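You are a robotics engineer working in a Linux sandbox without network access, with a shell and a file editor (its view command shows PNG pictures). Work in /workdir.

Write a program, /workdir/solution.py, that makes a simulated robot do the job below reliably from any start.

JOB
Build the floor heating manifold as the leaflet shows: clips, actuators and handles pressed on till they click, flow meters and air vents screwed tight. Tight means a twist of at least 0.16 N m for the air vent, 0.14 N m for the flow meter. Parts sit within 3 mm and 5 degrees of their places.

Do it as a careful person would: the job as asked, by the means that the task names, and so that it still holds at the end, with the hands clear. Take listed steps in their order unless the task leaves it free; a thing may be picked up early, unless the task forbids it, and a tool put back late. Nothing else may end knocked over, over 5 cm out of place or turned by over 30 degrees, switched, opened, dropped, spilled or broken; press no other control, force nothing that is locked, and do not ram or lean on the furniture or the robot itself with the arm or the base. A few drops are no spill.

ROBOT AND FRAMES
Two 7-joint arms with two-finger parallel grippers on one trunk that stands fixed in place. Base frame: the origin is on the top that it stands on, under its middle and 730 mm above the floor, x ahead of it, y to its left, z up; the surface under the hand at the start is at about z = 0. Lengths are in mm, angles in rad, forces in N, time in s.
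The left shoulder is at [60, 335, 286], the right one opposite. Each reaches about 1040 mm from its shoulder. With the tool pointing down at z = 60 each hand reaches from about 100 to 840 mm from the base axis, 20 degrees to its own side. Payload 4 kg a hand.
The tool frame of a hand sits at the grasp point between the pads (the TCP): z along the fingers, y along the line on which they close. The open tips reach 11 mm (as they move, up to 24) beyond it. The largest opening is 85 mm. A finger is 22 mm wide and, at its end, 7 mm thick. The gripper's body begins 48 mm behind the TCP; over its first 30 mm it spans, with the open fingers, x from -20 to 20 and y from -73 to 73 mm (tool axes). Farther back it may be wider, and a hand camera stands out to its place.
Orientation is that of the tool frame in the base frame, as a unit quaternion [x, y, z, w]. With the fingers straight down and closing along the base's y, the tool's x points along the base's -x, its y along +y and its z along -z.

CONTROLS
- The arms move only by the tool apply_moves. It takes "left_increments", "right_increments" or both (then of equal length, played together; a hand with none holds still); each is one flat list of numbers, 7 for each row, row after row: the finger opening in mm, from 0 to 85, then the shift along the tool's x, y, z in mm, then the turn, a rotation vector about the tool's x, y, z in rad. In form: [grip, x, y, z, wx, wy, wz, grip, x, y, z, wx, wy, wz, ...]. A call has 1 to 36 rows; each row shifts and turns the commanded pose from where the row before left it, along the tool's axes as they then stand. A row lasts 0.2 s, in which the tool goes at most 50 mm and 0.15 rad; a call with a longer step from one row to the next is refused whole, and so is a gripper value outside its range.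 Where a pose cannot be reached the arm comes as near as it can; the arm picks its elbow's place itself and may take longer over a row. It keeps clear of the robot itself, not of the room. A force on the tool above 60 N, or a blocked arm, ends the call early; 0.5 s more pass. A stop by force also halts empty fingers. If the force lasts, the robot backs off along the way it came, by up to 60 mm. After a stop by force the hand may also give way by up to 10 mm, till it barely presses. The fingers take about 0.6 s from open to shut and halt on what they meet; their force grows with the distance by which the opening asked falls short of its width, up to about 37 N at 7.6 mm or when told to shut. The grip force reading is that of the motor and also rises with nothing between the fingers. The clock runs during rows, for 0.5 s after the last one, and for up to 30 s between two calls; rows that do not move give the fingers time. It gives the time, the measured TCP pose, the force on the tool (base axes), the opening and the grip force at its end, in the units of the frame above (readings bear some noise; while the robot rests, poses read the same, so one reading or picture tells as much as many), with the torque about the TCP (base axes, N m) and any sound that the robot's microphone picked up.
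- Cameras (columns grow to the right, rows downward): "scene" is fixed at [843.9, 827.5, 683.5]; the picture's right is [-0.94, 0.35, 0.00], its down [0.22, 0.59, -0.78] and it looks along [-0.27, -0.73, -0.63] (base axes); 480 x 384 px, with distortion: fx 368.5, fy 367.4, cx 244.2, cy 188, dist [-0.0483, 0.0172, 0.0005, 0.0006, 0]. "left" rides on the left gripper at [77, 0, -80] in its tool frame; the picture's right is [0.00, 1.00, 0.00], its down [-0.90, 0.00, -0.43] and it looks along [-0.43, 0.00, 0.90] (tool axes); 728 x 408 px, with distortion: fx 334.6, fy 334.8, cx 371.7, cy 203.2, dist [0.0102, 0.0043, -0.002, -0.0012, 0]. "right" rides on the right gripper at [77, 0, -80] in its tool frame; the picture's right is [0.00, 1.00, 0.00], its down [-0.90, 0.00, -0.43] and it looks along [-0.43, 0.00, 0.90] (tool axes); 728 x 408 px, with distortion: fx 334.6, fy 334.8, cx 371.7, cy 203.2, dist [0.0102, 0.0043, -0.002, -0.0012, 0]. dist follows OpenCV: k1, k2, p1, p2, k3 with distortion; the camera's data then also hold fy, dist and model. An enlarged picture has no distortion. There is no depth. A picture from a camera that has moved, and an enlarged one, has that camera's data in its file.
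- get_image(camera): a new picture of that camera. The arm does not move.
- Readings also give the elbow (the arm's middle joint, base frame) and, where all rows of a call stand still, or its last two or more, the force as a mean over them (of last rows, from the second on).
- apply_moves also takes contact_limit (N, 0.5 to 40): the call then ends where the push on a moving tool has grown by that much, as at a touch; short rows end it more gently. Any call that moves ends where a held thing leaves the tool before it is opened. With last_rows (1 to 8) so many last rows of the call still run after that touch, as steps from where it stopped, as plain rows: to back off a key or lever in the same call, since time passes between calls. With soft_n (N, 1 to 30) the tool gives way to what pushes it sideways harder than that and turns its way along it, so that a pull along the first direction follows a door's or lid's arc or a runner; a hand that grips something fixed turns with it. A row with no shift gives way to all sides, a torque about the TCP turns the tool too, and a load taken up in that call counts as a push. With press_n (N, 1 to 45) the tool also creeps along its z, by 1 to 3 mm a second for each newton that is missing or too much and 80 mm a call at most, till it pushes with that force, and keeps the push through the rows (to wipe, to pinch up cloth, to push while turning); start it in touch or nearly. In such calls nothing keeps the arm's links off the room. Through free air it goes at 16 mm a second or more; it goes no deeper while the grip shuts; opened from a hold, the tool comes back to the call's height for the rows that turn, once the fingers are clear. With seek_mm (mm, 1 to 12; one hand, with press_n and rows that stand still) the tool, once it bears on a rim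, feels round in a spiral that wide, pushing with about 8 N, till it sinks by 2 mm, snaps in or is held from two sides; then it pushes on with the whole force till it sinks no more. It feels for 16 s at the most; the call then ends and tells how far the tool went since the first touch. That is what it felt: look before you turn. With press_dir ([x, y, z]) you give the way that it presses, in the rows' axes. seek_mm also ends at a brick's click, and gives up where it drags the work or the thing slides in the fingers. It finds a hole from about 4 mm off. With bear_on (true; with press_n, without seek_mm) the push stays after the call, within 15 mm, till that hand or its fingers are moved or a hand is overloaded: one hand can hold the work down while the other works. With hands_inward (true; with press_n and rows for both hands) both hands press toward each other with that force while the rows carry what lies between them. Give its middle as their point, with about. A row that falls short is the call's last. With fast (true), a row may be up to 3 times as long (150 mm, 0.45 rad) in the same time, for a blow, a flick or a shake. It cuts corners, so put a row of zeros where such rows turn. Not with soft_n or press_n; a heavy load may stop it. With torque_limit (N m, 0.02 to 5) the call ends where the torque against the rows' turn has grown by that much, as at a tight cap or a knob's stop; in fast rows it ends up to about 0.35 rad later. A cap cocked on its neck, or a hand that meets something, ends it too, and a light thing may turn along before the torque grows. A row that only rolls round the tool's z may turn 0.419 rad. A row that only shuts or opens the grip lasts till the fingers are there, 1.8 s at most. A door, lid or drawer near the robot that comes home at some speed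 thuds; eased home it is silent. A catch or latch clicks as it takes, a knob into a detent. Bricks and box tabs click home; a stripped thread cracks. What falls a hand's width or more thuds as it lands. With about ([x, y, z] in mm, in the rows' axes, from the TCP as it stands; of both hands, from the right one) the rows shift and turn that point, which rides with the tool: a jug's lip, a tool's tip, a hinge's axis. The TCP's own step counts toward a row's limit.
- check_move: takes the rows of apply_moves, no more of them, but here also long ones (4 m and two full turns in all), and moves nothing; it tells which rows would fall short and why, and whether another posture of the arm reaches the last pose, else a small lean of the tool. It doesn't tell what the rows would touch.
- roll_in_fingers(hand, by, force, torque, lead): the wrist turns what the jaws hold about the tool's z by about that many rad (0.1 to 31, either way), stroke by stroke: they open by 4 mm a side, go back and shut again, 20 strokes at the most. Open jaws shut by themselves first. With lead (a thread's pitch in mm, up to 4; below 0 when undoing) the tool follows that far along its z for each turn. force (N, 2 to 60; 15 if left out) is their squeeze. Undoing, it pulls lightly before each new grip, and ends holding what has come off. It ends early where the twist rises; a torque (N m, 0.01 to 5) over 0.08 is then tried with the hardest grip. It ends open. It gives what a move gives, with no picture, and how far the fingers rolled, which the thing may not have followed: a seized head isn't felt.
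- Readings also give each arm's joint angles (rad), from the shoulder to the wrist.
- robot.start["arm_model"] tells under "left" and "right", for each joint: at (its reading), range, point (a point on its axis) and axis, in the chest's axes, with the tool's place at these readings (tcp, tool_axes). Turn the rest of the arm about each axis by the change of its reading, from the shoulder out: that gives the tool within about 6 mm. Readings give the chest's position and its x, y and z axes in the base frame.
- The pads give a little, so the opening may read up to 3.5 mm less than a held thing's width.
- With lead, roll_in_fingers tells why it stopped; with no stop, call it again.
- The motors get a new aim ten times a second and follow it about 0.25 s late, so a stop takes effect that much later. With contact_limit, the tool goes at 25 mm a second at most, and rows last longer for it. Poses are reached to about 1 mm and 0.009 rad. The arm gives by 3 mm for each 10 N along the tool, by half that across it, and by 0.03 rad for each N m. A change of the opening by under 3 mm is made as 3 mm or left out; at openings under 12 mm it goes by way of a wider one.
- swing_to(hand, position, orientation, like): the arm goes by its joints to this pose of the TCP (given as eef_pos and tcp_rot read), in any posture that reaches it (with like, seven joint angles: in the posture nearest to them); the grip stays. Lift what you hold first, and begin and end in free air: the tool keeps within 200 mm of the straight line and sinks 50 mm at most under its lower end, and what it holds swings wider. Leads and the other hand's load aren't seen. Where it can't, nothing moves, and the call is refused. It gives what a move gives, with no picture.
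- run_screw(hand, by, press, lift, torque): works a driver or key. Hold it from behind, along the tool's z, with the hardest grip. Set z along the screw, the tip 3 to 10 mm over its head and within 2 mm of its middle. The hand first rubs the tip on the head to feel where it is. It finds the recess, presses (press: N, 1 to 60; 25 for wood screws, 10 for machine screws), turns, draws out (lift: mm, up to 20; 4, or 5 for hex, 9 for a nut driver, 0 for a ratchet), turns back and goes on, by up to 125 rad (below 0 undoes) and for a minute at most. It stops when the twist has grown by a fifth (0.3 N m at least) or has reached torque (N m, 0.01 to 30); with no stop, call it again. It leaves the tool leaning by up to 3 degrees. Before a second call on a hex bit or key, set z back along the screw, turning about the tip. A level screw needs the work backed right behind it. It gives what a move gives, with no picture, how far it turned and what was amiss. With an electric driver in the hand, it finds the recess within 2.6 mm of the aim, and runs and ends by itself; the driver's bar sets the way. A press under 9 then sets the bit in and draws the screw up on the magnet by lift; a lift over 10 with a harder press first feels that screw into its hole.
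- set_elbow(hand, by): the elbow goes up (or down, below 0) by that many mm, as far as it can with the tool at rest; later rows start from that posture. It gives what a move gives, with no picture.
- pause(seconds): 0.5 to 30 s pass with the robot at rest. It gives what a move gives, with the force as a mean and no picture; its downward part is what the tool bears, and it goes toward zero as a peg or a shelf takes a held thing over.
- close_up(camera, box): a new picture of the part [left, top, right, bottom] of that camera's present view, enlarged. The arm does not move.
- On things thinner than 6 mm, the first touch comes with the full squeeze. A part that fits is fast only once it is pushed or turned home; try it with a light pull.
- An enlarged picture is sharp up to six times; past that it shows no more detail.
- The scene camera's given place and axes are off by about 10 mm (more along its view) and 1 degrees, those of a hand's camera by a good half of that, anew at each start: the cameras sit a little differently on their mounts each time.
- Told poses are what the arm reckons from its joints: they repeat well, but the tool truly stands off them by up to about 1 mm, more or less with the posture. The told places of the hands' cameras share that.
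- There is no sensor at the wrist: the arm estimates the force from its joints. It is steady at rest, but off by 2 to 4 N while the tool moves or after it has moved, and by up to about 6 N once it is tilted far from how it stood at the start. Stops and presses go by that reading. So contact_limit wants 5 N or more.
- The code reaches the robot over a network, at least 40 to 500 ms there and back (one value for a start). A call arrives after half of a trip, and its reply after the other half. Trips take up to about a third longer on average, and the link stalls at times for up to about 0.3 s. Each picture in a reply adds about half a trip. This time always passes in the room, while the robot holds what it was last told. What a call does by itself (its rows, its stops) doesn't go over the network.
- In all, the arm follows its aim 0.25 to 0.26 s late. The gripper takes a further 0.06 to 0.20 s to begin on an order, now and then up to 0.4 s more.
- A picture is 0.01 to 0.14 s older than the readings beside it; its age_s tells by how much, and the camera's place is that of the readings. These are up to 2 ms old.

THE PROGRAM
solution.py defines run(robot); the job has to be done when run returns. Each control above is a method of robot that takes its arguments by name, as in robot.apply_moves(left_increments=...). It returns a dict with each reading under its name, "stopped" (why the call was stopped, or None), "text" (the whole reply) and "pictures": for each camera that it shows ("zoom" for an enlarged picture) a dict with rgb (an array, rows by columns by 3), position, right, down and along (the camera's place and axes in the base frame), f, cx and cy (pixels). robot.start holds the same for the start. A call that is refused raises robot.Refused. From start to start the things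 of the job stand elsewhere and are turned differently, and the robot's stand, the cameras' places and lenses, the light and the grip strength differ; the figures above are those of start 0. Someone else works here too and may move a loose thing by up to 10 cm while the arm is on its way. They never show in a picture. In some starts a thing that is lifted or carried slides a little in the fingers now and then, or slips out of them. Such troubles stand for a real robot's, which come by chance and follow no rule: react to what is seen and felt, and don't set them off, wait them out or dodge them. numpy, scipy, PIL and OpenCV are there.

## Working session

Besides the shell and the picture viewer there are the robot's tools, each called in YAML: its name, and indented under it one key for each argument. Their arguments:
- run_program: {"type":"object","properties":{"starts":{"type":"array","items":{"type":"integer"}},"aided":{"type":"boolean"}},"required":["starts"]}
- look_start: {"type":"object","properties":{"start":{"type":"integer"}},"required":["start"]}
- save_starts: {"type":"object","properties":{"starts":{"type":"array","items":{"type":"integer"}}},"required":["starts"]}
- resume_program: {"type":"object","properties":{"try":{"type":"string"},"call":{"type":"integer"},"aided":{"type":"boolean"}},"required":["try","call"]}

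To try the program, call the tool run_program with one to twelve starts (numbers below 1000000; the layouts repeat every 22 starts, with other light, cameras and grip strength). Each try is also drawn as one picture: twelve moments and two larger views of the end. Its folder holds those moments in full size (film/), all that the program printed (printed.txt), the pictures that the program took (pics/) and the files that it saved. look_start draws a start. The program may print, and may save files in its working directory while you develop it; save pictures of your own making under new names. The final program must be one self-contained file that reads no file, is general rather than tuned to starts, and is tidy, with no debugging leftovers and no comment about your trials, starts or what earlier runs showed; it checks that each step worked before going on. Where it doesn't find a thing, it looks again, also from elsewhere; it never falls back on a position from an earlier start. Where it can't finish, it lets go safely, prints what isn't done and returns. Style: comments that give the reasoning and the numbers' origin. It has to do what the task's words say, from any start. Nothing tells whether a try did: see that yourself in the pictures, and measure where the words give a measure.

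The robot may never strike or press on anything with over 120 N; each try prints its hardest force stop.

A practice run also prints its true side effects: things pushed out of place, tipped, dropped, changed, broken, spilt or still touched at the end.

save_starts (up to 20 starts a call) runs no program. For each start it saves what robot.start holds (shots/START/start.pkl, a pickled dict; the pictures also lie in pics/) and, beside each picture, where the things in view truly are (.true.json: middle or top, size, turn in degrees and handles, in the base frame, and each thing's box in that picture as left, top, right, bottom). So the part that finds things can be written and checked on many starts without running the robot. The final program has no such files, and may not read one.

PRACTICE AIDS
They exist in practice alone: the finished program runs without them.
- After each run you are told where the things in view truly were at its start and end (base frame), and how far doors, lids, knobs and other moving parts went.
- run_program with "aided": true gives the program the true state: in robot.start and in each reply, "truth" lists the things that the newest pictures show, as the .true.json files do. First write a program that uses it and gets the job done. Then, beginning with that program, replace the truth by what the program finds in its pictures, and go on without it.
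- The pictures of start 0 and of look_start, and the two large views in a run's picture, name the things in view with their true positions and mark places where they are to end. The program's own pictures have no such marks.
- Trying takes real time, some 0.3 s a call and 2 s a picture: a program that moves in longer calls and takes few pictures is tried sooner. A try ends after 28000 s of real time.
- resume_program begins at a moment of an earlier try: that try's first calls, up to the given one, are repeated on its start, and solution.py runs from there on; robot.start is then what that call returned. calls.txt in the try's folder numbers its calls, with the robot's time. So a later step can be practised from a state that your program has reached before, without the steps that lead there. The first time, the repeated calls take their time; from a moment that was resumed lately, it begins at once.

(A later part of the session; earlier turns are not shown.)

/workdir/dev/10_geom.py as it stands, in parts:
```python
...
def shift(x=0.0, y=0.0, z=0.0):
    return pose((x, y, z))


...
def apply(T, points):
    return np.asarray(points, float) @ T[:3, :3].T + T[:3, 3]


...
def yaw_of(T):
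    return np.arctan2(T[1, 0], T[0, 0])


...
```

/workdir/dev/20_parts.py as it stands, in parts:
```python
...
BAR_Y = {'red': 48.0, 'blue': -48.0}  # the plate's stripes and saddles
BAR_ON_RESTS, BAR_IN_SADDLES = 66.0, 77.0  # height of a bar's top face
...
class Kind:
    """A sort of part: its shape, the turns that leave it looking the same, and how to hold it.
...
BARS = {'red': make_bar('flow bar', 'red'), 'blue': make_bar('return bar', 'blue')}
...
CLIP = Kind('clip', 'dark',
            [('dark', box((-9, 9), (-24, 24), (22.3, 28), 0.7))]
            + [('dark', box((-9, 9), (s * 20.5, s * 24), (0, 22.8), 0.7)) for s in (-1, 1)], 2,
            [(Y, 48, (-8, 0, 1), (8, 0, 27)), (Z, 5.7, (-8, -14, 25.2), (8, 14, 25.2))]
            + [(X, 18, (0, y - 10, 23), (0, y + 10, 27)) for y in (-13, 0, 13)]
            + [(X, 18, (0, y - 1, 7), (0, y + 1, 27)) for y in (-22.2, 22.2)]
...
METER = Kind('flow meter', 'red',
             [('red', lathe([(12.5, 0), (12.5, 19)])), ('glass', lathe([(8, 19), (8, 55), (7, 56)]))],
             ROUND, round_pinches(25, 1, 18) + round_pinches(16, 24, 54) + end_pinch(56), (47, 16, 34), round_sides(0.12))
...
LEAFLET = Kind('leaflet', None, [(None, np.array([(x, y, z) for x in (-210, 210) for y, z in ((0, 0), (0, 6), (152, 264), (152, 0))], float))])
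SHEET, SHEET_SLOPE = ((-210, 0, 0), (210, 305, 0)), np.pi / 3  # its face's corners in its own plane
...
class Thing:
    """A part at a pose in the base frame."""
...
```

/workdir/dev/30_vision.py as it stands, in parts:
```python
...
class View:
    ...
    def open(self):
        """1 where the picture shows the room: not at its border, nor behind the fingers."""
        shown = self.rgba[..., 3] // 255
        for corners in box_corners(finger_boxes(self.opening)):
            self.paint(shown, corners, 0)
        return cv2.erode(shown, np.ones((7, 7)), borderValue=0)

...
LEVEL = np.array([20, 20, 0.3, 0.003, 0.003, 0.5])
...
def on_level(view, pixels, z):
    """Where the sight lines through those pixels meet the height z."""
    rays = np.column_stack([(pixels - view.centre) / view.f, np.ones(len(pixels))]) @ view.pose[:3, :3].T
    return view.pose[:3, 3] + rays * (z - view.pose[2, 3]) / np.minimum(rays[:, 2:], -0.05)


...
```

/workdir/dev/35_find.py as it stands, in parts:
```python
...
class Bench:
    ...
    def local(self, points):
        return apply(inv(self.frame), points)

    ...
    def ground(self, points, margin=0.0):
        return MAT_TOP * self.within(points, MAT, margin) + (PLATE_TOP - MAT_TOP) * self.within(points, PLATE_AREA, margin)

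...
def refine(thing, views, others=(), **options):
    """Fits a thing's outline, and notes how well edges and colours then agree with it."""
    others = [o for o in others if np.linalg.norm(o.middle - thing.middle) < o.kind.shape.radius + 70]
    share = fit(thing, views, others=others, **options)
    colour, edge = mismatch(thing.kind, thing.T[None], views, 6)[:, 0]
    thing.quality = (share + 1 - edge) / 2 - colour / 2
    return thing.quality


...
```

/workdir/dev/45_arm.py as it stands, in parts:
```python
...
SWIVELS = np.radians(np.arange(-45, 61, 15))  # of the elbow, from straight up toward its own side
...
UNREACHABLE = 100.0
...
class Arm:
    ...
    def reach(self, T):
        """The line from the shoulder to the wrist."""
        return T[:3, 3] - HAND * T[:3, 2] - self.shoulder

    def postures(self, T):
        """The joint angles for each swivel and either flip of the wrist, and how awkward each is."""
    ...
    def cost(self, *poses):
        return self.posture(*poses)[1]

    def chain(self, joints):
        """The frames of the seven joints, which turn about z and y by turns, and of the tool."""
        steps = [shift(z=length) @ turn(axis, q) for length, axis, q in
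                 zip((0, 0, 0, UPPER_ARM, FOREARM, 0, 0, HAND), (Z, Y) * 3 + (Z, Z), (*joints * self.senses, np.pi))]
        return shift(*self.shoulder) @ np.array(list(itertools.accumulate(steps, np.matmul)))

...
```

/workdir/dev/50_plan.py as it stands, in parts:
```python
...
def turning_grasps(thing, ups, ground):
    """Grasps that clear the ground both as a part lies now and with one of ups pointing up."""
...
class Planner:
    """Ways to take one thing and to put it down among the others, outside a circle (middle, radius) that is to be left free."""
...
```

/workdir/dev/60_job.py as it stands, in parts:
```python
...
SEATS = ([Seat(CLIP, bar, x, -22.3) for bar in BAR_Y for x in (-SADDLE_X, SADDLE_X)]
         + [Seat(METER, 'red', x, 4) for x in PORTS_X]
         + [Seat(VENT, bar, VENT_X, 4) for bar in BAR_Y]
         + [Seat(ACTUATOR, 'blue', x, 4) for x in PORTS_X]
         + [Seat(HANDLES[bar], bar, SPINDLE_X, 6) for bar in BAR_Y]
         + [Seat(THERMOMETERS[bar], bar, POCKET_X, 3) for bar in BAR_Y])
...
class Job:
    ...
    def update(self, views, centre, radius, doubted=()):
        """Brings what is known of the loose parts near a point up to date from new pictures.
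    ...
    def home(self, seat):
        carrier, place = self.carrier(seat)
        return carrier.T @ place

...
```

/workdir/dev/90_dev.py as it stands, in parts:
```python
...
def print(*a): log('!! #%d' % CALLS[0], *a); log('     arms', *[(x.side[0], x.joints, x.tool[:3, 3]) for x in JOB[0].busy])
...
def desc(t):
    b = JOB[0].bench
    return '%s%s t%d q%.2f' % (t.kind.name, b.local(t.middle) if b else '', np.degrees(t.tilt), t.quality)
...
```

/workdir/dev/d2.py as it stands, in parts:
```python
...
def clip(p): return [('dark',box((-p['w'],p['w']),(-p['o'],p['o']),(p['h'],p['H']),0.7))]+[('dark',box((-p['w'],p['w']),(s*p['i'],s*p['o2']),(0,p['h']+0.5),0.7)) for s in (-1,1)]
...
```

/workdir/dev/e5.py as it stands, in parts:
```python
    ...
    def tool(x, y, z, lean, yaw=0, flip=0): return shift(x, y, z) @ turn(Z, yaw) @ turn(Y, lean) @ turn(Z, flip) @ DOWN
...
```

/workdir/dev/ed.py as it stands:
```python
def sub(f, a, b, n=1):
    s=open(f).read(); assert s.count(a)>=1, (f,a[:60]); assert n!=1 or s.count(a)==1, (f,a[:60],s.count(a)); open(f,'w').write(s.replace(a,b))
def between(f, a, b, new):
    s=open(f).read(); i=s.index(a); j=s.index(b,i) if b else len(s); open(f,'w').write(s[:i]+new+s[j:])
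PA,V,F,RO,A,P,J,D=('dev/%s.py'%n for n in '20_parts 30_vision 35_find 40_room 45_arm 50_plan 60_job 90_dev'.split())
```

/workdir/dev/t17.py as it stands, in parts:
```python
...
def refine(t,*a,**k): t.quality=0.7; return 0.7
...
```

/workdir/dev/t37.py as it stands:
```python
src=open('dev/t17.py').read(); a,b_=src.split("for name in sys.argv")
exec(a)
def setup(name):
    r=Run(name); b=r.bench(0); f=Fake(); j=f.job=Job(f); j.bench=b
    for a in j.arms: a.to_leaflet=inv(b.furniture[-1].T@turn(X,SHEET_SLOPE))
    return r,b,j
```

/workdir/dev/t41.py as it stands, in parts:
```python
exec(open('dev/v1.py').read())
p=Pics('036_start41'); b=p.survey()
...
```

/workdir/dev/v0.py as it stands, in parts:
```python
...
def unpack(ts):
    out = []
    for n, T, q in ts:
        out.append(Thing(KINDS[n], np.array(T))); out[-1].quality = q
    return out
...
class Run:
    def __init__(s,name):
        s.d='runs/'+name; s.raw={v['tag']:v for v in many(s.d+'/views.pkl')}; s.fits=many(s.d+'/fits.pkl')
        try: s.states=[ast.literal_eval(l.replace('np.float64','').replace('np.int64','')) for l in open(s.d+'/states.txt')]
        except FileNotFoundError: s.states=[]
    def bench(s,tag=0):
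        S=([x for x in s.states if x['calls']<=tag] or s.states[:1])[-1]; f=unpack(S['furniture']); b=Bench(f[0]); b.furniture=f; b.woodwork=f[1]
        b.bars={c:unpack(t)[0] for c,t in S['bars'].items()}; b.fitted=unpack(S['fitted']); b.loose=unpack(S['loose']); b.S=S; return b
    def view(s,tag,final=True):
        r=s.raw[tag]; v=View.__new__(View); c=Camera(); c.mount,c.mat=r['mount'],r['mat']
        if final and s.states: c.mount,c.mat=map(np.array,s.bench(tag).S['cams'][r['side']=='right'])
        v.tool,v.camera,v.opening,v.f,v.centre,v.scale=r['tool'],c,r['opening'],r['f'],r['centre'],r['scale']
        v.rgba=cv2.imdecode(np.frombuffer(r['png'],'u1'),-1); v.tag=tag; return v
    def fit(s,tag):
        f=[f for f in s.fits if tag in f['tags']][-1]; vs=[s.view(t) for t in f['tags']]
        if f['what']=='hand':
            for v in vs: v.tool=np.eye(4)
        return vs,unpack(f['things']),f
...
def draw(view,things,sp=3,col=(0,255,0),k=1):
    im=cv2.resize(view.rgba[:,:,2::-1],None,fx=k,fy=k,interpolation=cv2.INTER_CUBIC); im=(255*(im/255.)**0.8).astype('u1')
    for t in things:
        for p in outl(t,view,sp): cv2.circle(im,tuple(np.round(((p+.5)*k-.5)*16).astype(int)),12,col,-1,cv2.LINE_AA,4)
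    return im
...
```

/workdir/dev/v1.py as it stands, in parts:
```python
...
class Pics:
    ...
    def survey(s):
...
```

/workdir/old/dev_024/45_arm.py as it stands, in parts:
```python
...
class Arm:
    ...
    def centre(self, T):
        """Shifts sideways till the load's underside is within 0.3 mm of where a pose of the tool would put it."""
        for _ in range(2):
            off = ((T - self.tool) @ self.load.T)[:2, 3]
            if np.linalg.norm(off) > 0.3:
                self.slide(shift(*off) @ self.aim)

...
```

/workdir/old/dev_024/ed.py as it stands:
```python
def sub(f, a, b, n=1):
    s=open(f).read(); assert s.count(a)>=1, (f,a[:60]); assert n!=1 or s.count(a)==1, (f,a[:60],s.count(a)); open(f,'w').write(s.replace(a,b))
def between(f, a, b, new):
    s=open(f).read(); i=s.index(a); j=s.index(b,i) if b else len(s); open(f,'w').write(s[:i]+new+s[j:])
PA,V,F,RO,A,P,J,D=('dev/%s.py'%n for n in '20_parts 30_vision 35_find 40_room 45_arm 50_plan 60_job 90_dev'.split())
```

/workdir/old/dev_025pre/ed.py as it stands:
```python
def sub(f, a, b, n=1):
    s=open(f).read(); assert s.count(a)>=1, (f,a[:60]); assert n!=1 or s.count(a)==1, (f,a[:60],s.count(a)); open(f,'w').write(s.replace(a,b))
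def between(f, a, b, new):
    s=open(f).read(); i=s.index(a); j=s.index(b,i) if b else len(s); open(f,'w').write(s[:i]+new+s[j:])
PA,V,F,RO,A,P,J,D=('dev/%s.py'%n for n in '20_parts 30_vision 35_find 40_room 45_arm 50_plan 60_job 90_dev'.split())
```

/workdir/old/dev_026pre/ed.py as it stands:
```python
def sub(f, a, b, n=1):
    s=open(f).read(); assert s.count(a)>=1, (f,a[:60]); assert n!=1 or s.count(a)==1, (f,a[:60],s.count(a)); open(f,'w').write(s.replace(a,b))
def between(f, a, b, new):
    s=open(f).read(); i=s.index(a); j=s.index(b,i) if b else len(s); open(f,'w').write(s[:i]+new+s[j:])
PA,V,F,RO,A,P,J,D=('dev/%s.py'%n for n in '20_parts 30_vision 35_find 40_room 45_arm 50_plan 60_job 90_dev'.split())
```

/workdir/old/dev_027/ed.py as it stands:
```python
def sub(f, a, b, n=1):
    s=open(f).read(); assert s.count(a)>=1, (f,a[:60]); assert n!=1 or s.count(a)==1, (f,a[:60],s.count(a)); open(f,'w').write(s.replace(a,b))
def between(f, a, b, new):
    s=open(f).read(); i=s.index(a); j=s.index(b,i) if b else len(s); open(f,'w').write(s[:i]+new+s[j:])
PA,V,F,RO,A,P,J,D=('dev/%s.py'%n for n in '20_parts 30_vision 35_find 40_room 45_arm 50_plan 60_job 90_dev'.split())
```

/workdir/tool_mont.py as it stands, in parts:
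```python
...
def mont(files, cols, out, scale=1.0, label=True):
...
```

View /workdir/v/m1.png

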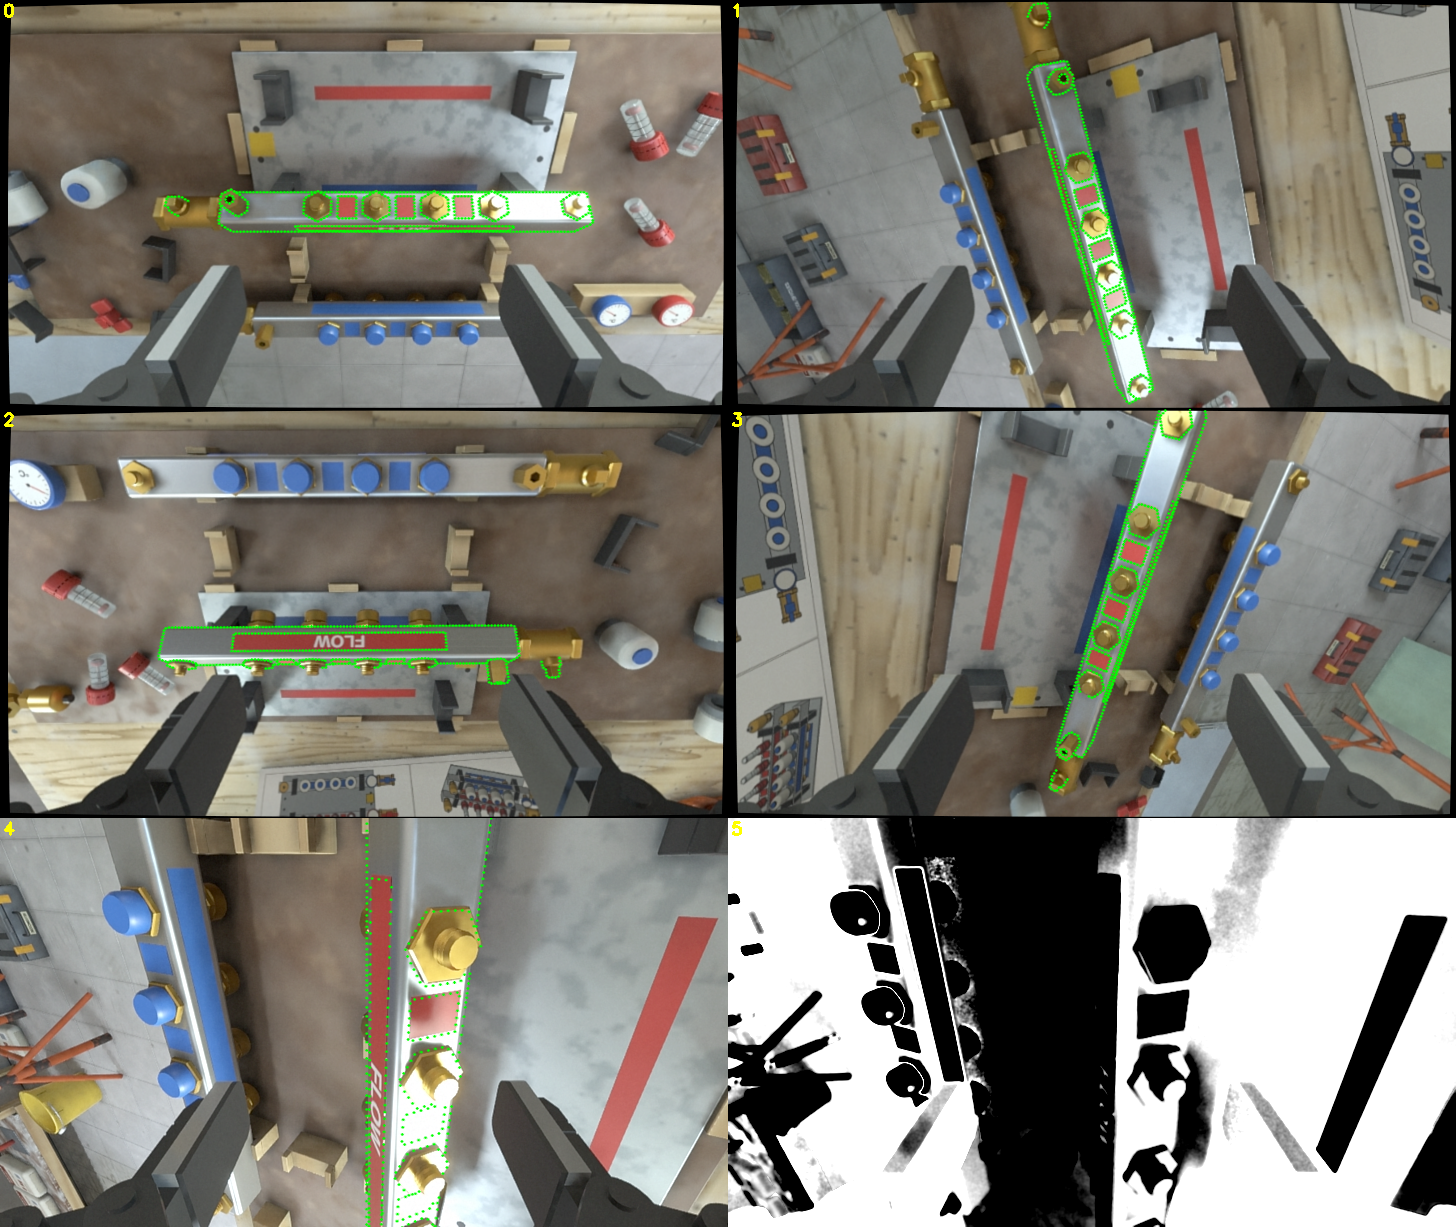

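```bash
cd /workdir; cat > dev/t42.py <<'E'
exec(open('dev/v0.py').read())
import collections
rows=collections.defaultdict(list)
for name in sys.argv[1:]:
    r=Run(name); n=0; out=[]
    for f in r.fits:
        if f['what'] in('one','hand') and f['things'][0][0].endswith('bar'):
            t=unpack(f['things'])[0]; v=r.view(f['tags'][0]); b=r.bench(f['tags'][0])
            if 'before' in f:
                T0=f['before']
                if f['what']=='hand':
                    v.tool=np.eye(4); s=Thing(t.kind,t.T); refine(s,[v],doubt=np.array([3,0.5,3,0.01,0.15,0.01])); k='hand'
                else:
                    s=Thing(t.kind,T0); refine(s,[v],doubt=LEVEL,spreads=(5,3,2,1.2,0.8,0.5)); k='grip' if abs(b.local(t.middle)[1])>100 else 'laid'
                out.append('%s %.2f>%.2f d%.1f'%(k,t.quality,s.quality,np.linalg.norm(s.middle-t.middle)))
            elif (n:=n+1)%3==0:
                s=Thing(t.kind,b.bars[t.kind.colour].T); fit(s,[v],(2,1.5,1,0.7,0.5,0.5),np.array([1.5,1.5,0.2,0.001,0.001,0.002]),b.fitted); rows['seat'].append(np.linalg.norm(s.middle-t.middle))
    print(name,'; '.join(out),flush=True)
print(np.sort(rows['seat']).round(1))
E
(OMP_NUM_THREADS=1 python3 dev/t42.py 031_start3{0,1,3,4} 031_start4{3,6,7,9} > v/t42a.txt &) ; OMP_NUM_THREADS=1 python3 dev/t42.py 027_start2{0,2,3,4,5,6,7,9}; sleep 5; cat v/t42a.txt
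```

```text
027_start20 grip 0.57>0.48 d0.0; hand 0.48>0.47 d0.1; hand 0.45>0.47 d0.6; hand 0.28>0.29 d0.8; hand 0.40>0.42 d0.9; laid 0.61>0.53 d0.0; grip 0.57>0.54 d0.0; hand 0.49>0.49 d0.1; hand 0.39>0.39 d0.6; hand 0.29>0.38 d2.0; hand 0.35>0.35 d0.2; laid 0.54>0.49 d0.0
027_start22 grip 0.65>0.65 d0.0; hand 0.56>0.56 d0.0; hand 0.56>0.56 d0.1; hand 0.33>0.46 d5.2; hand 0.55>0.56 d0.1; laid 0.53>0.53 d0.0; grip 0.55>0.49 d0.0; hand 0.44>0.44 d0.1; hand 0.35>0.43 d3.5; hand 0.31>0.35 d2.2; hand 0.38>0.38 d0.1; laid 0.53>0.47 d0.0
027_start23 grip 0.64>0.64 d0.0; hand 0.56>0.55 d0.0; hand 0.56>0.55 d0.1; hand 0.35>0.42 d4.5; hand 0.46>0.55 d2.7; laid 0.55>0.55 d0.0; grip 0.59>0.56 d0.0; hand 0.38>0.37 d1.0; hand 0.52>0.53 d0.0; hand 0.36>0.36 d0.8; hand 0.30>0.37 d1.8; laid 0.55>0.50 d0.0
027_start24 grip 0.67>0.67 d0.0; hand 0.58>0.55 d0.1; hand 0.58>0.55 d0.1; hand 0.34>0.37 d1.5; hand 0.50>0.54 d1.5; laid 0.59>0.59 d0.0; grip 0.62>0.56 d0.0; hand 0.51>0.51 d0.1; hand 0.41>0.41 d0.7; hand 0.35>0.34 d1.4; hand 0.33>0.43 d1.2; laid 0.57>0.53 d0.0
027_start25 grip 0.52>0.44 d0.0; hand 0.42>0.43 d0.2; hand 0.39>0.42 d0.8; hand 0.23>0.26 d1.9; hand 0.38>0.38 d0.7; laid 0.57>0.46 d0.0; grip 0.50>0.44 d0.0; hand 0.49>0.46 d0.1; hand 0.37>0.35 d0.6; hand 0.31>0.31 d2.1; hand 0.35>0.37 d2.0; laid 0.51>0.45 d0.0
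027_start26 grip 0.58>0.51 d0.0; hand 0.48>0.48 d0.2; hand 0.47>0.47 d0.6; hand 0.27>0.26 d0.3; hand 0.40>0.42 d1.3; laid 0.60>0.51 d0.0; grip 0.59>0.55 d0.0; hand 0.52>0.52 d0.1; hand 0.43>0.43 d0.2; hand 0.31>0.32 d0.5; hand 0.47>0.47 d0.2; laid 0.56>0.51 d0.0
027_start27 grip 0.56>0.49 d0.0; hand 0.48>0.48 d0.2; hand 0.43>0.48 d0.7; hand 0.26>0.28 d0.8; hand 0.40>0.43 d2.1; laid 0.58>0.50 d0.0; grip 0.56>0.51 d0.0; hand 0.47>0.48 d0.1; hand 0.35>0.42 d2.0; hand 0.31>0.33 d1.1; hand 0.40>0.41 d1.6; laid 0.51>0.48 d0.0
027_start29 grip 0.55>0.46 d0.0; hand 0.49>0.48 d0.0; hand 0.49>0.48 d0.1; hand 0.25>0.27 d0.4; hand 0.39>0.45 d1.2; laid 0.59>0.51 d0.0; grip 0.58>0.53 d0.0; hand 0.30>0.30 d0.3; hand 0.31>0.35 d1.7; hand 0.32>0.37 d2.7; hand 0.22>0.22 d0.6; laid 0.52>0.47 d0.0
[0.  0.  0.  0.  0.  0.  0.  0.  0.  0.  0.  0.  0.  0.  0.  0.  0.  0.  0.  0.  0.  0.  0.  0.  0.  0.  0.  0.  0.  0.  0.  0.  0.  0.  0.  0.  0.  0.  0.  0.  0.  0.
 0.  0.  0.  0.  0.  0.1 0.1 0.1 0.1 0.1 0.1 1.5 2.2 2.7]
031_start30 grip 0.54>0.47 d0.1
031_start31 grip 0.62>0.62 d0.0; hand 0.59>0.55 d0.1; laid 0.56>0.49 d0.0; grip 0.63>0.57 d0.0; hand 0.52>0.51 d0.1; laid 0.58>0.52 d0.0
031_start33 grip 0.64>0.64 d0.0; hand 0.56>0.54 d0.1; laid 0.55>0.55 d0.0; grip 0.53>0.48 d0.0; hand 0.43>0.44 d0.2; laid 0.51>0.47 d0.0
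031_start34 grip 0.54>0.45 d0.1; hand 0.48>0.47 d0.0; laid 0.58>0.49 d0.0; grip 0.57>0.54 d0.1; hand 0.51>0.52 d0.1; laid 0.54>0.49 d0.0
031_start43 grip 0.65>0.58 d0.0; hand 0.49>0.49 d0.5; laid 0.57>0.49 d0.0; grip 0.63>0.60 d0.0; hand 0.52>0.52 d0.1; laid 0.57>0.52 d0.0
031_start46 grip 0.58>0.51 d0.4; hand 0.50>0.49 d0.0; laid 0.55>0.50 d0.0; grip 0.58>0.54 d0.0; hand 0.49>0.49 d0.0; laid 0.52>0.48 d0.0
031_start47 grip 0.53>0.45 d0.0; hand 0.47>0.43 d0.0; laid 0.57>0.50 d0.0; grip 0.56>0.50 d0.0; hand 0.37>0.39 d0.1; laid 0.54>0.51 d0.0
031_start49 grip 0.56>0.48 d0.5; hand 0.49>0.48 d0.1; laid 0.58>0.50 d0.0; grip 0.57>0.52 d0.0; hand 0.52>0.52 d0.1; laid 0.54>0.50 d0.0
[0.  0.  0.  0.  0.  0.  0.  0.  0.  0.  0.  0.  0.  0.  0.  0.  0.  0.  0.  0.  0.  0.  0.  0.  0.  0.  0.  0.  0.  0.  0.  0.  0.  0.  0.  0.  0.  0.  0.  0.  0.  0.
 0.  0.  0.  0.  0.  0.  0.  0.1 0.1 0.1 0.2 0.4 1.  1.1]
```

```bash
cd /workdir; cat > dev/t43.py <<'E'
exec(open('dev/v0.py').read())
OLD={c:Kind(k.name,c,k.shape.solids[:6]+k.shape.solids[8:]) for c,k in BARS.items()}
res=[]
for name in sys.argv[1:]:
    r=Run(name)
    for f in r.fits:
        if f['what']=='one' and f['things'][0][0].endswith('bar') and 'before' not in f:
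            t=unpack(f['things'])[0]; v=r.view(f['tags'][0]); b=r.bench(f['tags'][0]); c=t.kind.colour; got=[]
            for kind in (OLD[c],t.kind):
                trials=[Thing(kind,b.bars[c].T@shift(x)) for x in (0,-2,2)]
                sh=[fit(s,[v],(2,1.5,1,0.7,0.5,0.5),np.array([1.5,1.5,0.2,0.001,0.001,0.002]),b.fitted) for s in trials]
                got.append(trials[np.argmax(np.add(sh,(0.05,0,0)))].T)
            d=[(g-t.T)[:3,3]@b.frame[:3,:3] for g in got]; res.append([np.linalg.norm(x) for x in d])
            if max(res[-1])>0.4: print(name,f['tags'],c,'old',d[0],'new',d[1],'recorded vs home',(t.T-b.bars[c].T)[:3,3]@b.frame[:3,:3],np.array(sh),flush=True)
print(len(res),np.percentile(res,[50,90,99],axis=0))
E
(OMP_NUM_THREADS=1 python3 dev/t43.py 031_start3{1,3,4} 031_start4{3,6,7,9} > v/t42a.txt &) ; OMP_NUM_THREADS=1 python3 dev/t43.py 027_start2{0,2,3,4,5,6,7,9}; sleep 8; cat v/t42a.txt
```

```text
027_start20 [761] blue old [1.79 0.01 0.  ] new [-0.24  0.07 -0.  ] recorded vs home [ 0.09 -0.25 -0.  ] [0.11 0.15 0.16]
027_start22 [607] blue old [-0.43  0.33  0.02] new [-0.3   0.14  0.03] recorded vs home [ 1.52 -1.1  -0.01] [0.16 0.1  0.19]
027_start22 [858] blue old [-0.21  1.51 -0.  ] new [-0.24  1.48 -0.  ] recorded vs home [ 0.17 -0.77 -0.  ] [0.12 0.08 0.09]
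027_start23 [316] red old [-0.48  0.06  0.01] new [-0.48  0.06  0.01] recorded vs home [ 0.86 -0.5   0.  ] [0.3 0.2 0.3]
027_start23 [491] red old [ 0. -0.  0.] new [0.62 0.03 0.  ] recorded vs home [-0.09 -0.68 -0.02] [0.44 0.42 0.42]
027_start23 [755] blue old [ 0.47 -0.11  0.  ] new [ 0.44 -0.09  0.  ] recorded vs home [-0.1  -0.96 -0.  ] [0.2  0.15 0.16]
027_start26 [818] blue old [-2.4   1.29 -0.01] new [-2.43  1.24 -0.01] recorded vs home [ 2.19 -0.36  0.01] [0.13 0.11 0.13]
027_start27 [824] blue old [0. 0. 0.] new [ 2.02 -0.84 -0.  ] recorded vs home [-0.36 -0.9   0.  ] [0.26 0.27 0.34]
027_start29 [536] blue old [-0.91 -0.14 -0.  ] new [-0.88 -0.1  -0.  ] recorded vs home [1.72 1.15 0.01] [0.16 0.1  0.19]
027_start29 [795] blue old [1.63 0.   0.  ] new [1.58 0.03 0.  ] recorded vs home [ 0.07  0.94 -0.  ] [0.11 0.12 0.17]
175 [[0.   0.02]
 [0.05 0.1 ]
 [1.67 1.74]]
031_start33 [763] blue old [ 0.02 -0.02  0.  ] new [-0.02  1.11  0.  ] recorded vs home [ 1.19 -1.06  0.01] [0.14 0.14 0.15]
031_start33 [770] blue old [-0.56 -1.61  0.  ] new [-0.6  -1.51  0.  ] recorded vs home [ 0.03  1.19 -0.  ] [0.08 0.1  0.08]
031_start43 [894] blue old [-2.43  0.02 -0.  ] new [-2.43  0.   -0.  ] recorded vs home [ 2.07 -0.29 -0.  ] [0.23 0.27 0.24]
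031_start46 [491] red old [0.48 0.02 0.01] new [0.42 0.02 0.01] recorded vs home [-0.2  -1.44  0.  ] [0.25 0.15 0.18]
031_start47 [714] blue old [-1.63  0.02  0.  ] new [-1.57 -0.02  0.  ] recorded vs home [ 1.93 -0.24  0.  ] [0.17 0.15 0.21]
031_start47 [772] blue old [0.47 0.02 0.  ] new [0.46 0.02 0.  ] recorded vs home [ 0.17  0.14 -0.  ] [0.12 0.12 0.13]
031_start49 [559] blue old [-0.91 -0.48  0.02] new [-0.84 -0.44  0.02] recorded vs home [ 1.14  0.87 -0.01] [0.13 0.11 0.16]
031_start49 [835] blue old [ 0.24 -0.21  0.  ] new [ 0.35 -0.23  0.  ] recorded vs home [ 0.05  0.5  -0.01] [0.11 0.12 0.12]
174 [[0.   0.02]
 [0.05 0.1 ]
 [1.65 1.59]]
```

```bash
cd /workdir; python3 - <<'E'
exec(open('dev/ed.py').read())
sub(F,"""    thing.quality = (share + 1 - edge) / 2 - colour / 2
""","""    handicap = 0.1 * (thing.kind in BARS.values())  # its steel glares, and it runs out of a close picture
    thing.quality = (share + 1 - edge) / 2 - colour / 2 + handicap
""")
E
cat > dev/t44.py <<'E'
# turns the survey pictures of a final run into a states.txt for dry runs
exec(open('dev/v1.py').read())
import types
for name in sys.argv[1:]:
    p=Pics(name); b=p.survey(); j=Job.__new__(Job); j.bench=b; j.bars_to_do,j.to_do=list(BAR_Y),list(SEATS)
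    for side,s in (('left',1),('right',-1)): j.update(p.wide[side][3:],apply(b.frame,(400*s,0,0)),350)
    j.update(p.wide['left'][:3]+p.wide['right'][:3],b.frame[:3,3],280)
    pack=lambda ts:[(t.kind.name,t.T.tolist(),float(t.quality)) for t in ts]
    S=dict(furniture=pack(b.furniture),bars={c:pack([t]) for c,t in b.bars.items()},fitted=[],loose=pack(b.loose),calls=0)
    d='runs/'+name; open(d+'/states.txt','w').write(repr(S)+'\n'); open(d+'/views.pkl','wb'); open(d+'/fits.pkl','wb')
    print(name,b.frame[:3,3],np.degrees(yaw_of(b.frame)),desc(b.furniture[-1],b),len(b.loose)); print('; '.join(desc(t,b) for t in b.loose))
E
OMP_NUM_THREADS=1 python3 dev/t44.py 036_start72; ls runs/036_start72/film; cp runs/036_start72/film.png v/m2.png
```

```text
036_start72 [440.32  80.13   0.  ] 45.07798760660134 leaflet[ 68.8 255.  132. ] t0 q0.00 19
blue handle[-391.6 -223.6   23.5] t89 q0.80; actuator[-412.1  -35.1   34. ] t90 q0.77; flow meter[ 125.6 -257.6    9.3] t93 q0.70; actuator[-276.5  -48.8   34. ] t89 q0.69; red handle[-457.6 -224.7   18.1] t27 q0.68; clip[-332.9 -128.3   24. ] t89 q0.67; clip[-257.4 -186.    24. ] t89 q0.67; flow meter[ 379.9 -136.8   23.4] t99 q0.65; flow meter[ 438.3 -230.9    9. ] t91 q0.63; flow meter[ 247.3 -100.7   23.6] t93 q0.61; clip[-463.9 -134.1   16. ] t86 q0.59; air vent[374.3 -53.3  30. ] t89 q0.58; actuator[-246.9  187.4   19. ] t89 q0.58; clip[-413.3 -114.3   29. ] t0 q0.58; blue thermometer[ 243.2 -187.    37.2] t0 q0.58; red thermometer[ 313.  -187.7   36.6] t0 q0.56; actuator[-219.    19.6   34. ] t89 q0.51; air vent[188.7 -75.9  27.2] t91 q0.49; red handle[-485.   266.3   20.1] t51 q0.41
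00_0s.png
01_55s.png
02_83s.png
03_172s.png
04_257s.png
05_325s.png
06_456s.png
07_568s.png
08_787s.png
09_1149s.png
10_1277s.png
11_1480s.png
```

View /workdir/v/m2.png

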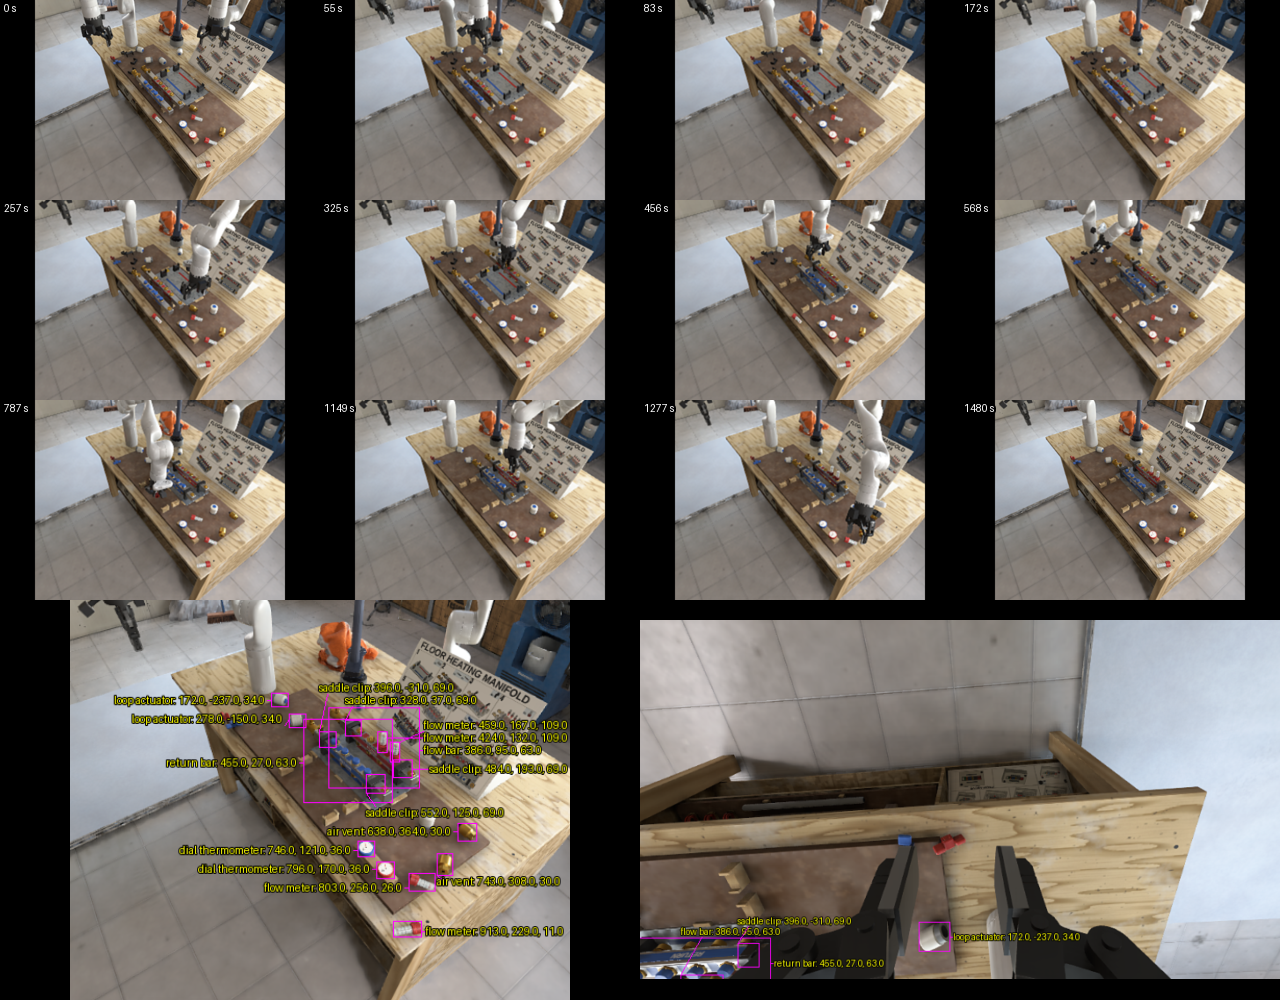

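```bash
cd /workdir; cat > dev/t45.py <<'E'
exec(open('dev/t37.py').read())
r,b,j=setup('036_start72')
a=j.arms[0]
print('leaflet corners',apply(b.furniture[-1].T,LEAFLET.shape.corners).round())
for at in ([438,-231],[380,-137],[374,-53]):
    thing=min(b.loose,key=lambda t:np.linalg.norm(b.local(t.middle)[:2]-at)); print(desc(thing,b),thing.middle,thing.T[:3,2])
    pl=Planner(b,j.arms,thing); ground=b.ground(apply(thing.T,thing.kind.shape.corners)).min()
    for nm,ups in (('ready',thing.kind.ready),('sides',thing.kind.sides)):
        gs=turning_grasps(thing,ups,ground); seen={}
        for g in gs: seen.setdefault(g.tool[:3,:3].tobytes(),g)
        out=[]
        for g in seen.values():
            T=thing.T@g.tool; L=a.to_leaflet; a.to_leaflet=None; c0=a.cost(T); a.to_leaflet=L
            if c0<UNREACHABLE:
                q,c=a.postures(T); ds=[]
                for k in range(len(SWIVELS)):
                    p=a.chain(q[k])[:,:3,3]; l=apply(L,np.vstack([np.linspace(a.shoulder,p[3],30),np.linspace(p[3],p[4],30)])); ds.append(np.linalg.norm(l-l.clip(*SHEET),axis=1).min())
                out.append((g.cost+c0,'g%.1f arm %.1f/%.1f span %d z %s'%(g.cost,c0,a.cost(T),np.linalg.norm(a.reach(T)),T[:3,2].round(2)),np.round(ds)))
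        print(' ',nm,len(gs),len(seen),len(out))
        for o in sorted(out,key=lambda o:o[0])[:6]: print('    ',*o[1:])
    for f in (Planner.next_move,Planner.plain_move,Planner.rough_move):
        m=f(pl,b.frame[:3,3]); print('  ',f.__name__,m and (round(m[0],1),m[1].side,m[3] is not None and b.local(m[3][:3,3])))
E
OMP_NUM_THREADS=1 python3 dev/t45.py
```

```text
leaflet corners [[220. 104.   0.]
 [220. 104.   6.]
 [109. 208. 264.]
 [109. 208.   0.]
 [507. 410.   0.]
 [507. 410.   6.]
 [397. 514. 264.]
 [397. 514.   0.]]
flow meter[ 438.3 -230.9    9. ] t91 q0.63 [913.33 227.47   8.98] [ 0.27 -0.96 -0.03]
  ready 61 11 0
  sides 1034 96 10
     g2.4 arm 0.0/100.0 span 701 z [ 0.55  0.18 -0.82] [45. 50. 54. 56. 56. 54. 49. 42.]
     g2.4 arm 0.0/100.0 span 701 z [ 0.55  0.18 -0.82] [45. 50. 54. 56. 56. 54. 49. 42.]
     g2.5 arm 0.0/2.4 span 663 z [ 0.68  0.21 -0.71] [47. 55. 60. 63. 64. 61. 55. 44.]
     g2.6 arm 0.0/2.4 span 648 z [ 0.73  0.22 -0.64] [46. 54. 60. 64. 64. 62. 55. 42.]
     g2.6 arm 0.4/100.4 span 722 z [ 0.47  0.16 -0.87] [38. 42. 44. 46. 46. 44. 40. 36.]
     g2.6 arm 0.4/100.4 span 722 z [ 0.47  0.16 -0.87] [38. 42. 44. 46. 46. 44. 40. 36.]
   next_move (np.float64(12.7), 'left', array([251.46,  -5.22,  45.69]))
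   plain_move (np.float64(12.7), 'left', array([251.46,  -5.22,  45.69]))
   rough_move None
flow meter[ 379.9 -136.8   23.4] t99 q0.65 [805.46 252.51  23.42] [ 0.14  0.98 -0.16]
  ready 698 38 10
     g2.2 arm 0.0/100.0 span 717 z [ 0.13 -0.66 -0.74] [40. 46. 51. 54. 55. 53. 48. 40.]
     g2.4 arm 0.0/2.1 span 706 z [ 0.15 -0.59 -0.79] [49. 56. 61. 66. 67. 67. 62. 53.]
     g2.2 arm 0.8/100.8 span 727 z [ 0.11 -0.72 -0.68] [29. 33. 36. 38. 37. 35. 31. 25.]
     g3.1 arm 0.0/0.0 span 647 z [ 0.35 -0.66 -0.67] [56. 68. 78. 85. 91. 94. 93. 83.]
     g3.3 arm 0.0/0.0 span 633 z [ 0.38 -0.59 -0.71] [60. 72. 82. 90. 96. 99. 99. 92.]
     g2.3 arm 1.2/101.2 span 731 z [ 0.11 -0.72 -0.68] [24. 27. 30. 30. 30. 28. 25. 20.]
  sides 6352 264 100
     g1.6 arm 0.0/1.1 span 675 z [ 0.27  0.23 -0.93] [59. 66. 72. 75. 76. 75. 70. 62.]
     g1.6 arm 0.0/1.1 span 675 z [ 0.27  0.23 -0.93] [59. 66. 72. 75. 76. 75. 70. 62.]
     g1.6 arm 0.0/1.6 span 681 z [ 0.27  0.32 -0.91] [56. 63. 68. 71. 72. 70. 65. 57.]
     g1.6 arm 0.0/1.6 span 681 z [ 0.27  0.32 -0.91] [56. 63. 68. 71. 72. 70. 65. 57.]
     g1.7 arm 0.0/0.3 span 668 z [ 0.24 -0.11 -0.96] [63. 72. 78. 82. 84. 84. 80. 72.]
     g1.7 arm 0.0/0.4 span 668 z [ 0.25 -0.03 -0.97] [63. 71. 77. 81. 83. 82. 78. 70.]
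   next_move (np.float64(8.4), 'left', array([265.68,  -5.96,  42.49]))
   plain_move (np.float64(8.4), 'left', array([265.68,  -5.96,  42.49]))
   rough_move (np.float64(2.1), 'left', False)
air vent[374.3 -53.3  30. ] t89 q0.58 [742.35 307.5   30.  ] [-0.98  0.2   0.  ]
  ready 1189 56 56
     g0.6 arm 0.1/0.1 span 458 z [ 0.69 -0.14 -0.71] [ 73.  87.  98. 106. 112. 117. 120.  93.]
     g0.6 arm 0.1/0.1 span 458 z [ 0.69 -0.14 -0.71] [ 73.  87.  98. 106. 112. 117. 120.  93.]
     g0.6 arm 0.2/0.2 span 477 z [ 0.63 -0.13 -0.77] [ 75.  89.  99. 107. 113. 117. 119. 111.]
     g0.6 arm 0.2/0.2 span 442 z [ 0.75 -0.15 -0.64] [ 70.  84.  95. 104. 111. 116. 109.  73.]
     g0.7 arm 0.2/0.2 span 440 z [ 0.75 -0.15 -0.64] [ 70.  84.  96. 105. 111. 116. 109.  73.]
     g0.7 arm 0.2/0.2 span 499 z [ 0.56 -0.11 -0.82] [ 77.  90. 100. 107. 113. 117. 119. 118.]
  sides 6203 274 167
     g0.3 arm 0.0/2.0 span 714 z [-0.09  0.02 -1.  ] [55. 60. 64. 67. 68. 67. 63. 58.]
     g0.3 arm 0.0/0.5 span 686 z [ 0.  0. -1.] [63. 71. 76. 81. 83. 82. 79. 72.]
     g0.3 arm 0.0/0.0 span 658 z [ 0.09 -0.02 -1.  ] [69. 78. 84. 89. 93. 93. 91. 83.]
     g0.3 arm 0.0/0.0 span 630 z [ 0.17 -0.03 -0.98] [ 73.  82.  90.  96.  99. 101. 100.  93.]
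     g0.3 arm 0.0/0.0 span 602 z [ 0.25 -0.05 -0.97] [ 75.  86.  94. 100. 105. 107. 106. 101.]
     g0.3 arm 0.0/0.0 span 574 z [ 0.34 -0.07 -0.94] [ 77.  88.  97. 104. 108. 111. 111. 108.]
   next_move (np.float64(4.2), 'left', array([266.11,  10.56,  52.2 ]))
   plain_move (np.float64(3.8), 'left', array([258.85,   4.31,  46.66]))
   rough_move (np.float64(0.4), 'left', False)
```

```bash
cd /workdir; ls runs/036_start72/pics/*.png | sed 's/.*\///;s/.png//' | tr '\n' ' '; echo; tail -40 runs/036_start72/calls.txt | tr '\n' ';'; VERB=1 OMP_NUM_THREADS=1 python3 dev/t17.py 036_start72 2>&1 | tail -40
```

```text
000_left 000_right 000_scene 013_left 017_left 021_left 024_left 027_left 029_left 032_left 036_left 040_right 043_right 045_right 049_right 053_right 055_right 058_right 061_right 063_right 067_left 070_left 072_left 074_left 077_left 079_left 081_left 084_left 087_zoom 094_zoom 102_left 104_left 106_left 110_zoom 115_zoom 122_zoom 130_zoom 138_left 140_zoom 147_zoom 155_left 158_left 160_left 163_left 167_zoom 173_zoom 179_zoom 184_zoom 185_zoom 193_zoom 197_right 199_right 201_right 205_zoom 209_zoom 215_zoom 221_zoom 222_zoom 231_zoom 235_right 237_right 239_right 246_zoom 250_zoom 256_zoom 262_zoom 263_zoom 271_zoom 274_right 277_right 279_right 283_zoom 289_zoom 295_zoom 300_zoom 301_zoom 310_zoom 313_left 315_left 317_left 327_right 329_right 331_right 334_zoom 340_zoom 347_right 349_right 351_right 356_zoom 360_zoom 367_zoom 372_zoom 373_zoom 383_zoom 386_left 388_left 391_left 394_zoom 398_zoom 405_left 407_left 409_left 412_zoom 422_zoom 429_zoom 434_zoom 435_zoom 444_zoom 447_left 449_left 451_left 455_left 457_left 459_left 462_left 464_left 466_left 469_left 471_left 474_left 477_left 479_left 481_left 484_left 486_left 488_left 491_left 493_left 496_left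 499_left 501_left 503_left 506_left 508_left 510_left 513_left 515_left 518_left 521_left 523_left 525_left 528_left 530_left 532_left 
442 1338.8 s apply_moves;443 1339.0 s get_image;444 1346.5 s apply_moves;445 1346.7 s get_image;446 1350.5 s apply_moves;447 1356.8 s apply_moves;448 1357.0 s get_image;449 1362.4 s apply_moves;450 1362.6 s get_image;451 1370.1 s apply_moves;452 1370.3 s get_image;453 1374.7 s apply_moves;454 1380.8 s apply_moves;455 1380.9 s get_image;456 1386.4 s apply_moves;457 1386.6 s get_image;458 1394.3 s apply_moves;459 1394.5 s get_image;460 1399.1 s apply_moves;461 1405.8 s apply_moves;462 1406.0 s get_image;463 1411.6 s apply_moves;464 1411.8 s get_image;465 1419.5 s apply_moves;466 1419.7 s get_image;467 1424.4 s apply_moves;468 1431.3 s apply_moves;469 1431.4 s get_image;470 1436.9 s apply_moves;471 1437.1 s get_image;472 1445.0 s apply_moves;473 1445.2 s get_image;474 1450.4 s apply_moves;475 1457.2 s apply_moves;476 1457.4 s get_image;477 1463.1 s apply_moves;478 1463.3 s get_image;479 1471.2 s apply_moves;480 1471.4 s get_image;481 1480.4 s apply_moves;clearing: done
flow bar: done
return bar: done
clip at -110 mm on the flow bar: done
clip at 110 mm on the flow bar: done
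clip at -110 mm on the return bar: done
clip at 110 mm on the return bar: done
flow meter at 75 mm on the flow bar: done
flow meter at 25 mm on the flow bar: done
no flow meter could be stood up flow meter at -25 mm on the flow bar
036_start72 rows 3505 loaded 1040 z pct [ 39.  54.  85. 119. 138.] over manifold 241 off mat 24 low ok 26 26 swings [3, 0] swivels 6 dev 4.2 leaflet/mast/spare [ 62.25 167.85   0.14] awk 2.2 134s
```

```bash
cd /workdir; cat dev/t36.py; cat > dev/t46.py <<'E'
exec(open('dev/v1.py').read())
p=Pics('036_start72'); b=p.survey(); r=Run('036_start72'); b.loose=r.bench(0).loose
j=Job.__new__(Job); j.bench=b; j.bars_to_do,j.to_do=[],SEATS[6:]
for c in BAR_Y: b.bars[c].T=b.frame@shift(0,BAR_Y[c],BAR_IN_SADDLES)
b.fitted=[Thing(s.kind,j.home(s)) for s in SEATS[:6]]
b.loose=[t for t in b.loose if t.kind is not CLIP and not (t.kind is METER and b.local(t.middle)[0]<300)]
ims=[]
for tags in (('313','315','317'),('447','449','451'),('455','457','459'),('528','530','532')):
    vs=[p.view(n) for n in tags]; P=on_level(vs[0],vs[0].centre[None],20)[0]
    j.update(vs,P,110,[t for t in b.loose if np.linalg.norm(t.middle-P)<40]); near=[t for t in b.loose if np.linalg.norm(t.middle-P)<150]
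    print(tags,b.local(P),[(desc(t,b),t.T[:3,2]) for t in near]); ims+=[draw(v,near) for v in vs]
mont(ims,3,'v/m1.png',0.7)
pickle.dump([(t.kind.name,t.T,t.quality) for t in b.loose],open('v/t46.pkl','wb'))
E
OMP_NUM_THREADS=1 python3 dev/t46.py
```

```text
# dry run with a log of the moves
src=open('dev/t17.py').read(); a,b_=src.split("for name in sys.argv")
exec(a)
_g2=Job.grip
def grip2(j,a,t,g):
    T=t.T@g.tool; print('  take',a.side[0],desc(t,j.bench),t.middle.round(),'w%d c%.1f lean %d'%(g.width,g.cost,np.degrees(angle_between(T[:3,2],-Z))),'up',g.up); return _g2(j,a,t,g)
Job.grip=grip2
for n in ('next_move','plain_move','rough_move'):
    def mk(n,f=None):
        f=getattr(Planner,n)
        def g(p,tw):
            r=f(p,tw); print('    ',n,desc(p.thing,p.bench),r and '%.1f'%r[0]); return r
        return g
    setattr(Planner,n,mk(n))
ATTEMPTS=2
exec("for name in sys.argv"+b_)
('313', '315', '317') [ 436.02 -234.61   20.  ] [('flow meter[ 438.9 -230.8   11.3] t96 q0.72', array([ 0.31, -0.94, -0.12])), ('flow meter[ 379.9 -136.8   23.4] t99 q0.65', array([ 0.14,  0.98, -0.16])), ('red thermometer[ 313.  -187.7   36.6] t0 q0.56', array([ 0., -0.,  1.]))]
('447', '449', '451') [ 433.96 -227.7    20.  ] [('flow meter[ 439.2 -231.2   11.3] t96 q0.70', array([ 0.3 , -0.95, -0.12])), ('flow meter[ 380.1 -133.1   26.3] t96 q0.69', array([ 0.18,  0.98, -0.12])), ('red thermometer[ 313.  -187.7   36.6] t0 q0.56', array([ 0., -0.,  1.]))]
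('455', '457', '459') [ 433.4  -228.15   20.  ] [('flow meter[ 380.3 -132.7   26.3] t96 q0.71', array([ 0.2 ,  0.97, -0.12])), ('flow meter[ 439.1 -231.    11.3] t96 q0.70', array([ 0.3 , -0.94, -0.12])), ('red thermometer[ 313.  -187.7   36.6] t0 q0.56', array([ 0., -0.,  1.]))]
('528', '530', '532') [ 433.08 -228.51   20.  ] [('flow meter[ 380.3 -132.9   26.3] t96 q0.70', array([ 0.19,  0.97, -0.12])), ('flow meter[ 439.1 -231.1   11.3] t96 q0.69', array([ 0.3 , -0.95, -0.12])), ('red thermometer[ 313.  -187.7   36.6] t0 q0.56', array([ 0., -0.,  1.]))]
```

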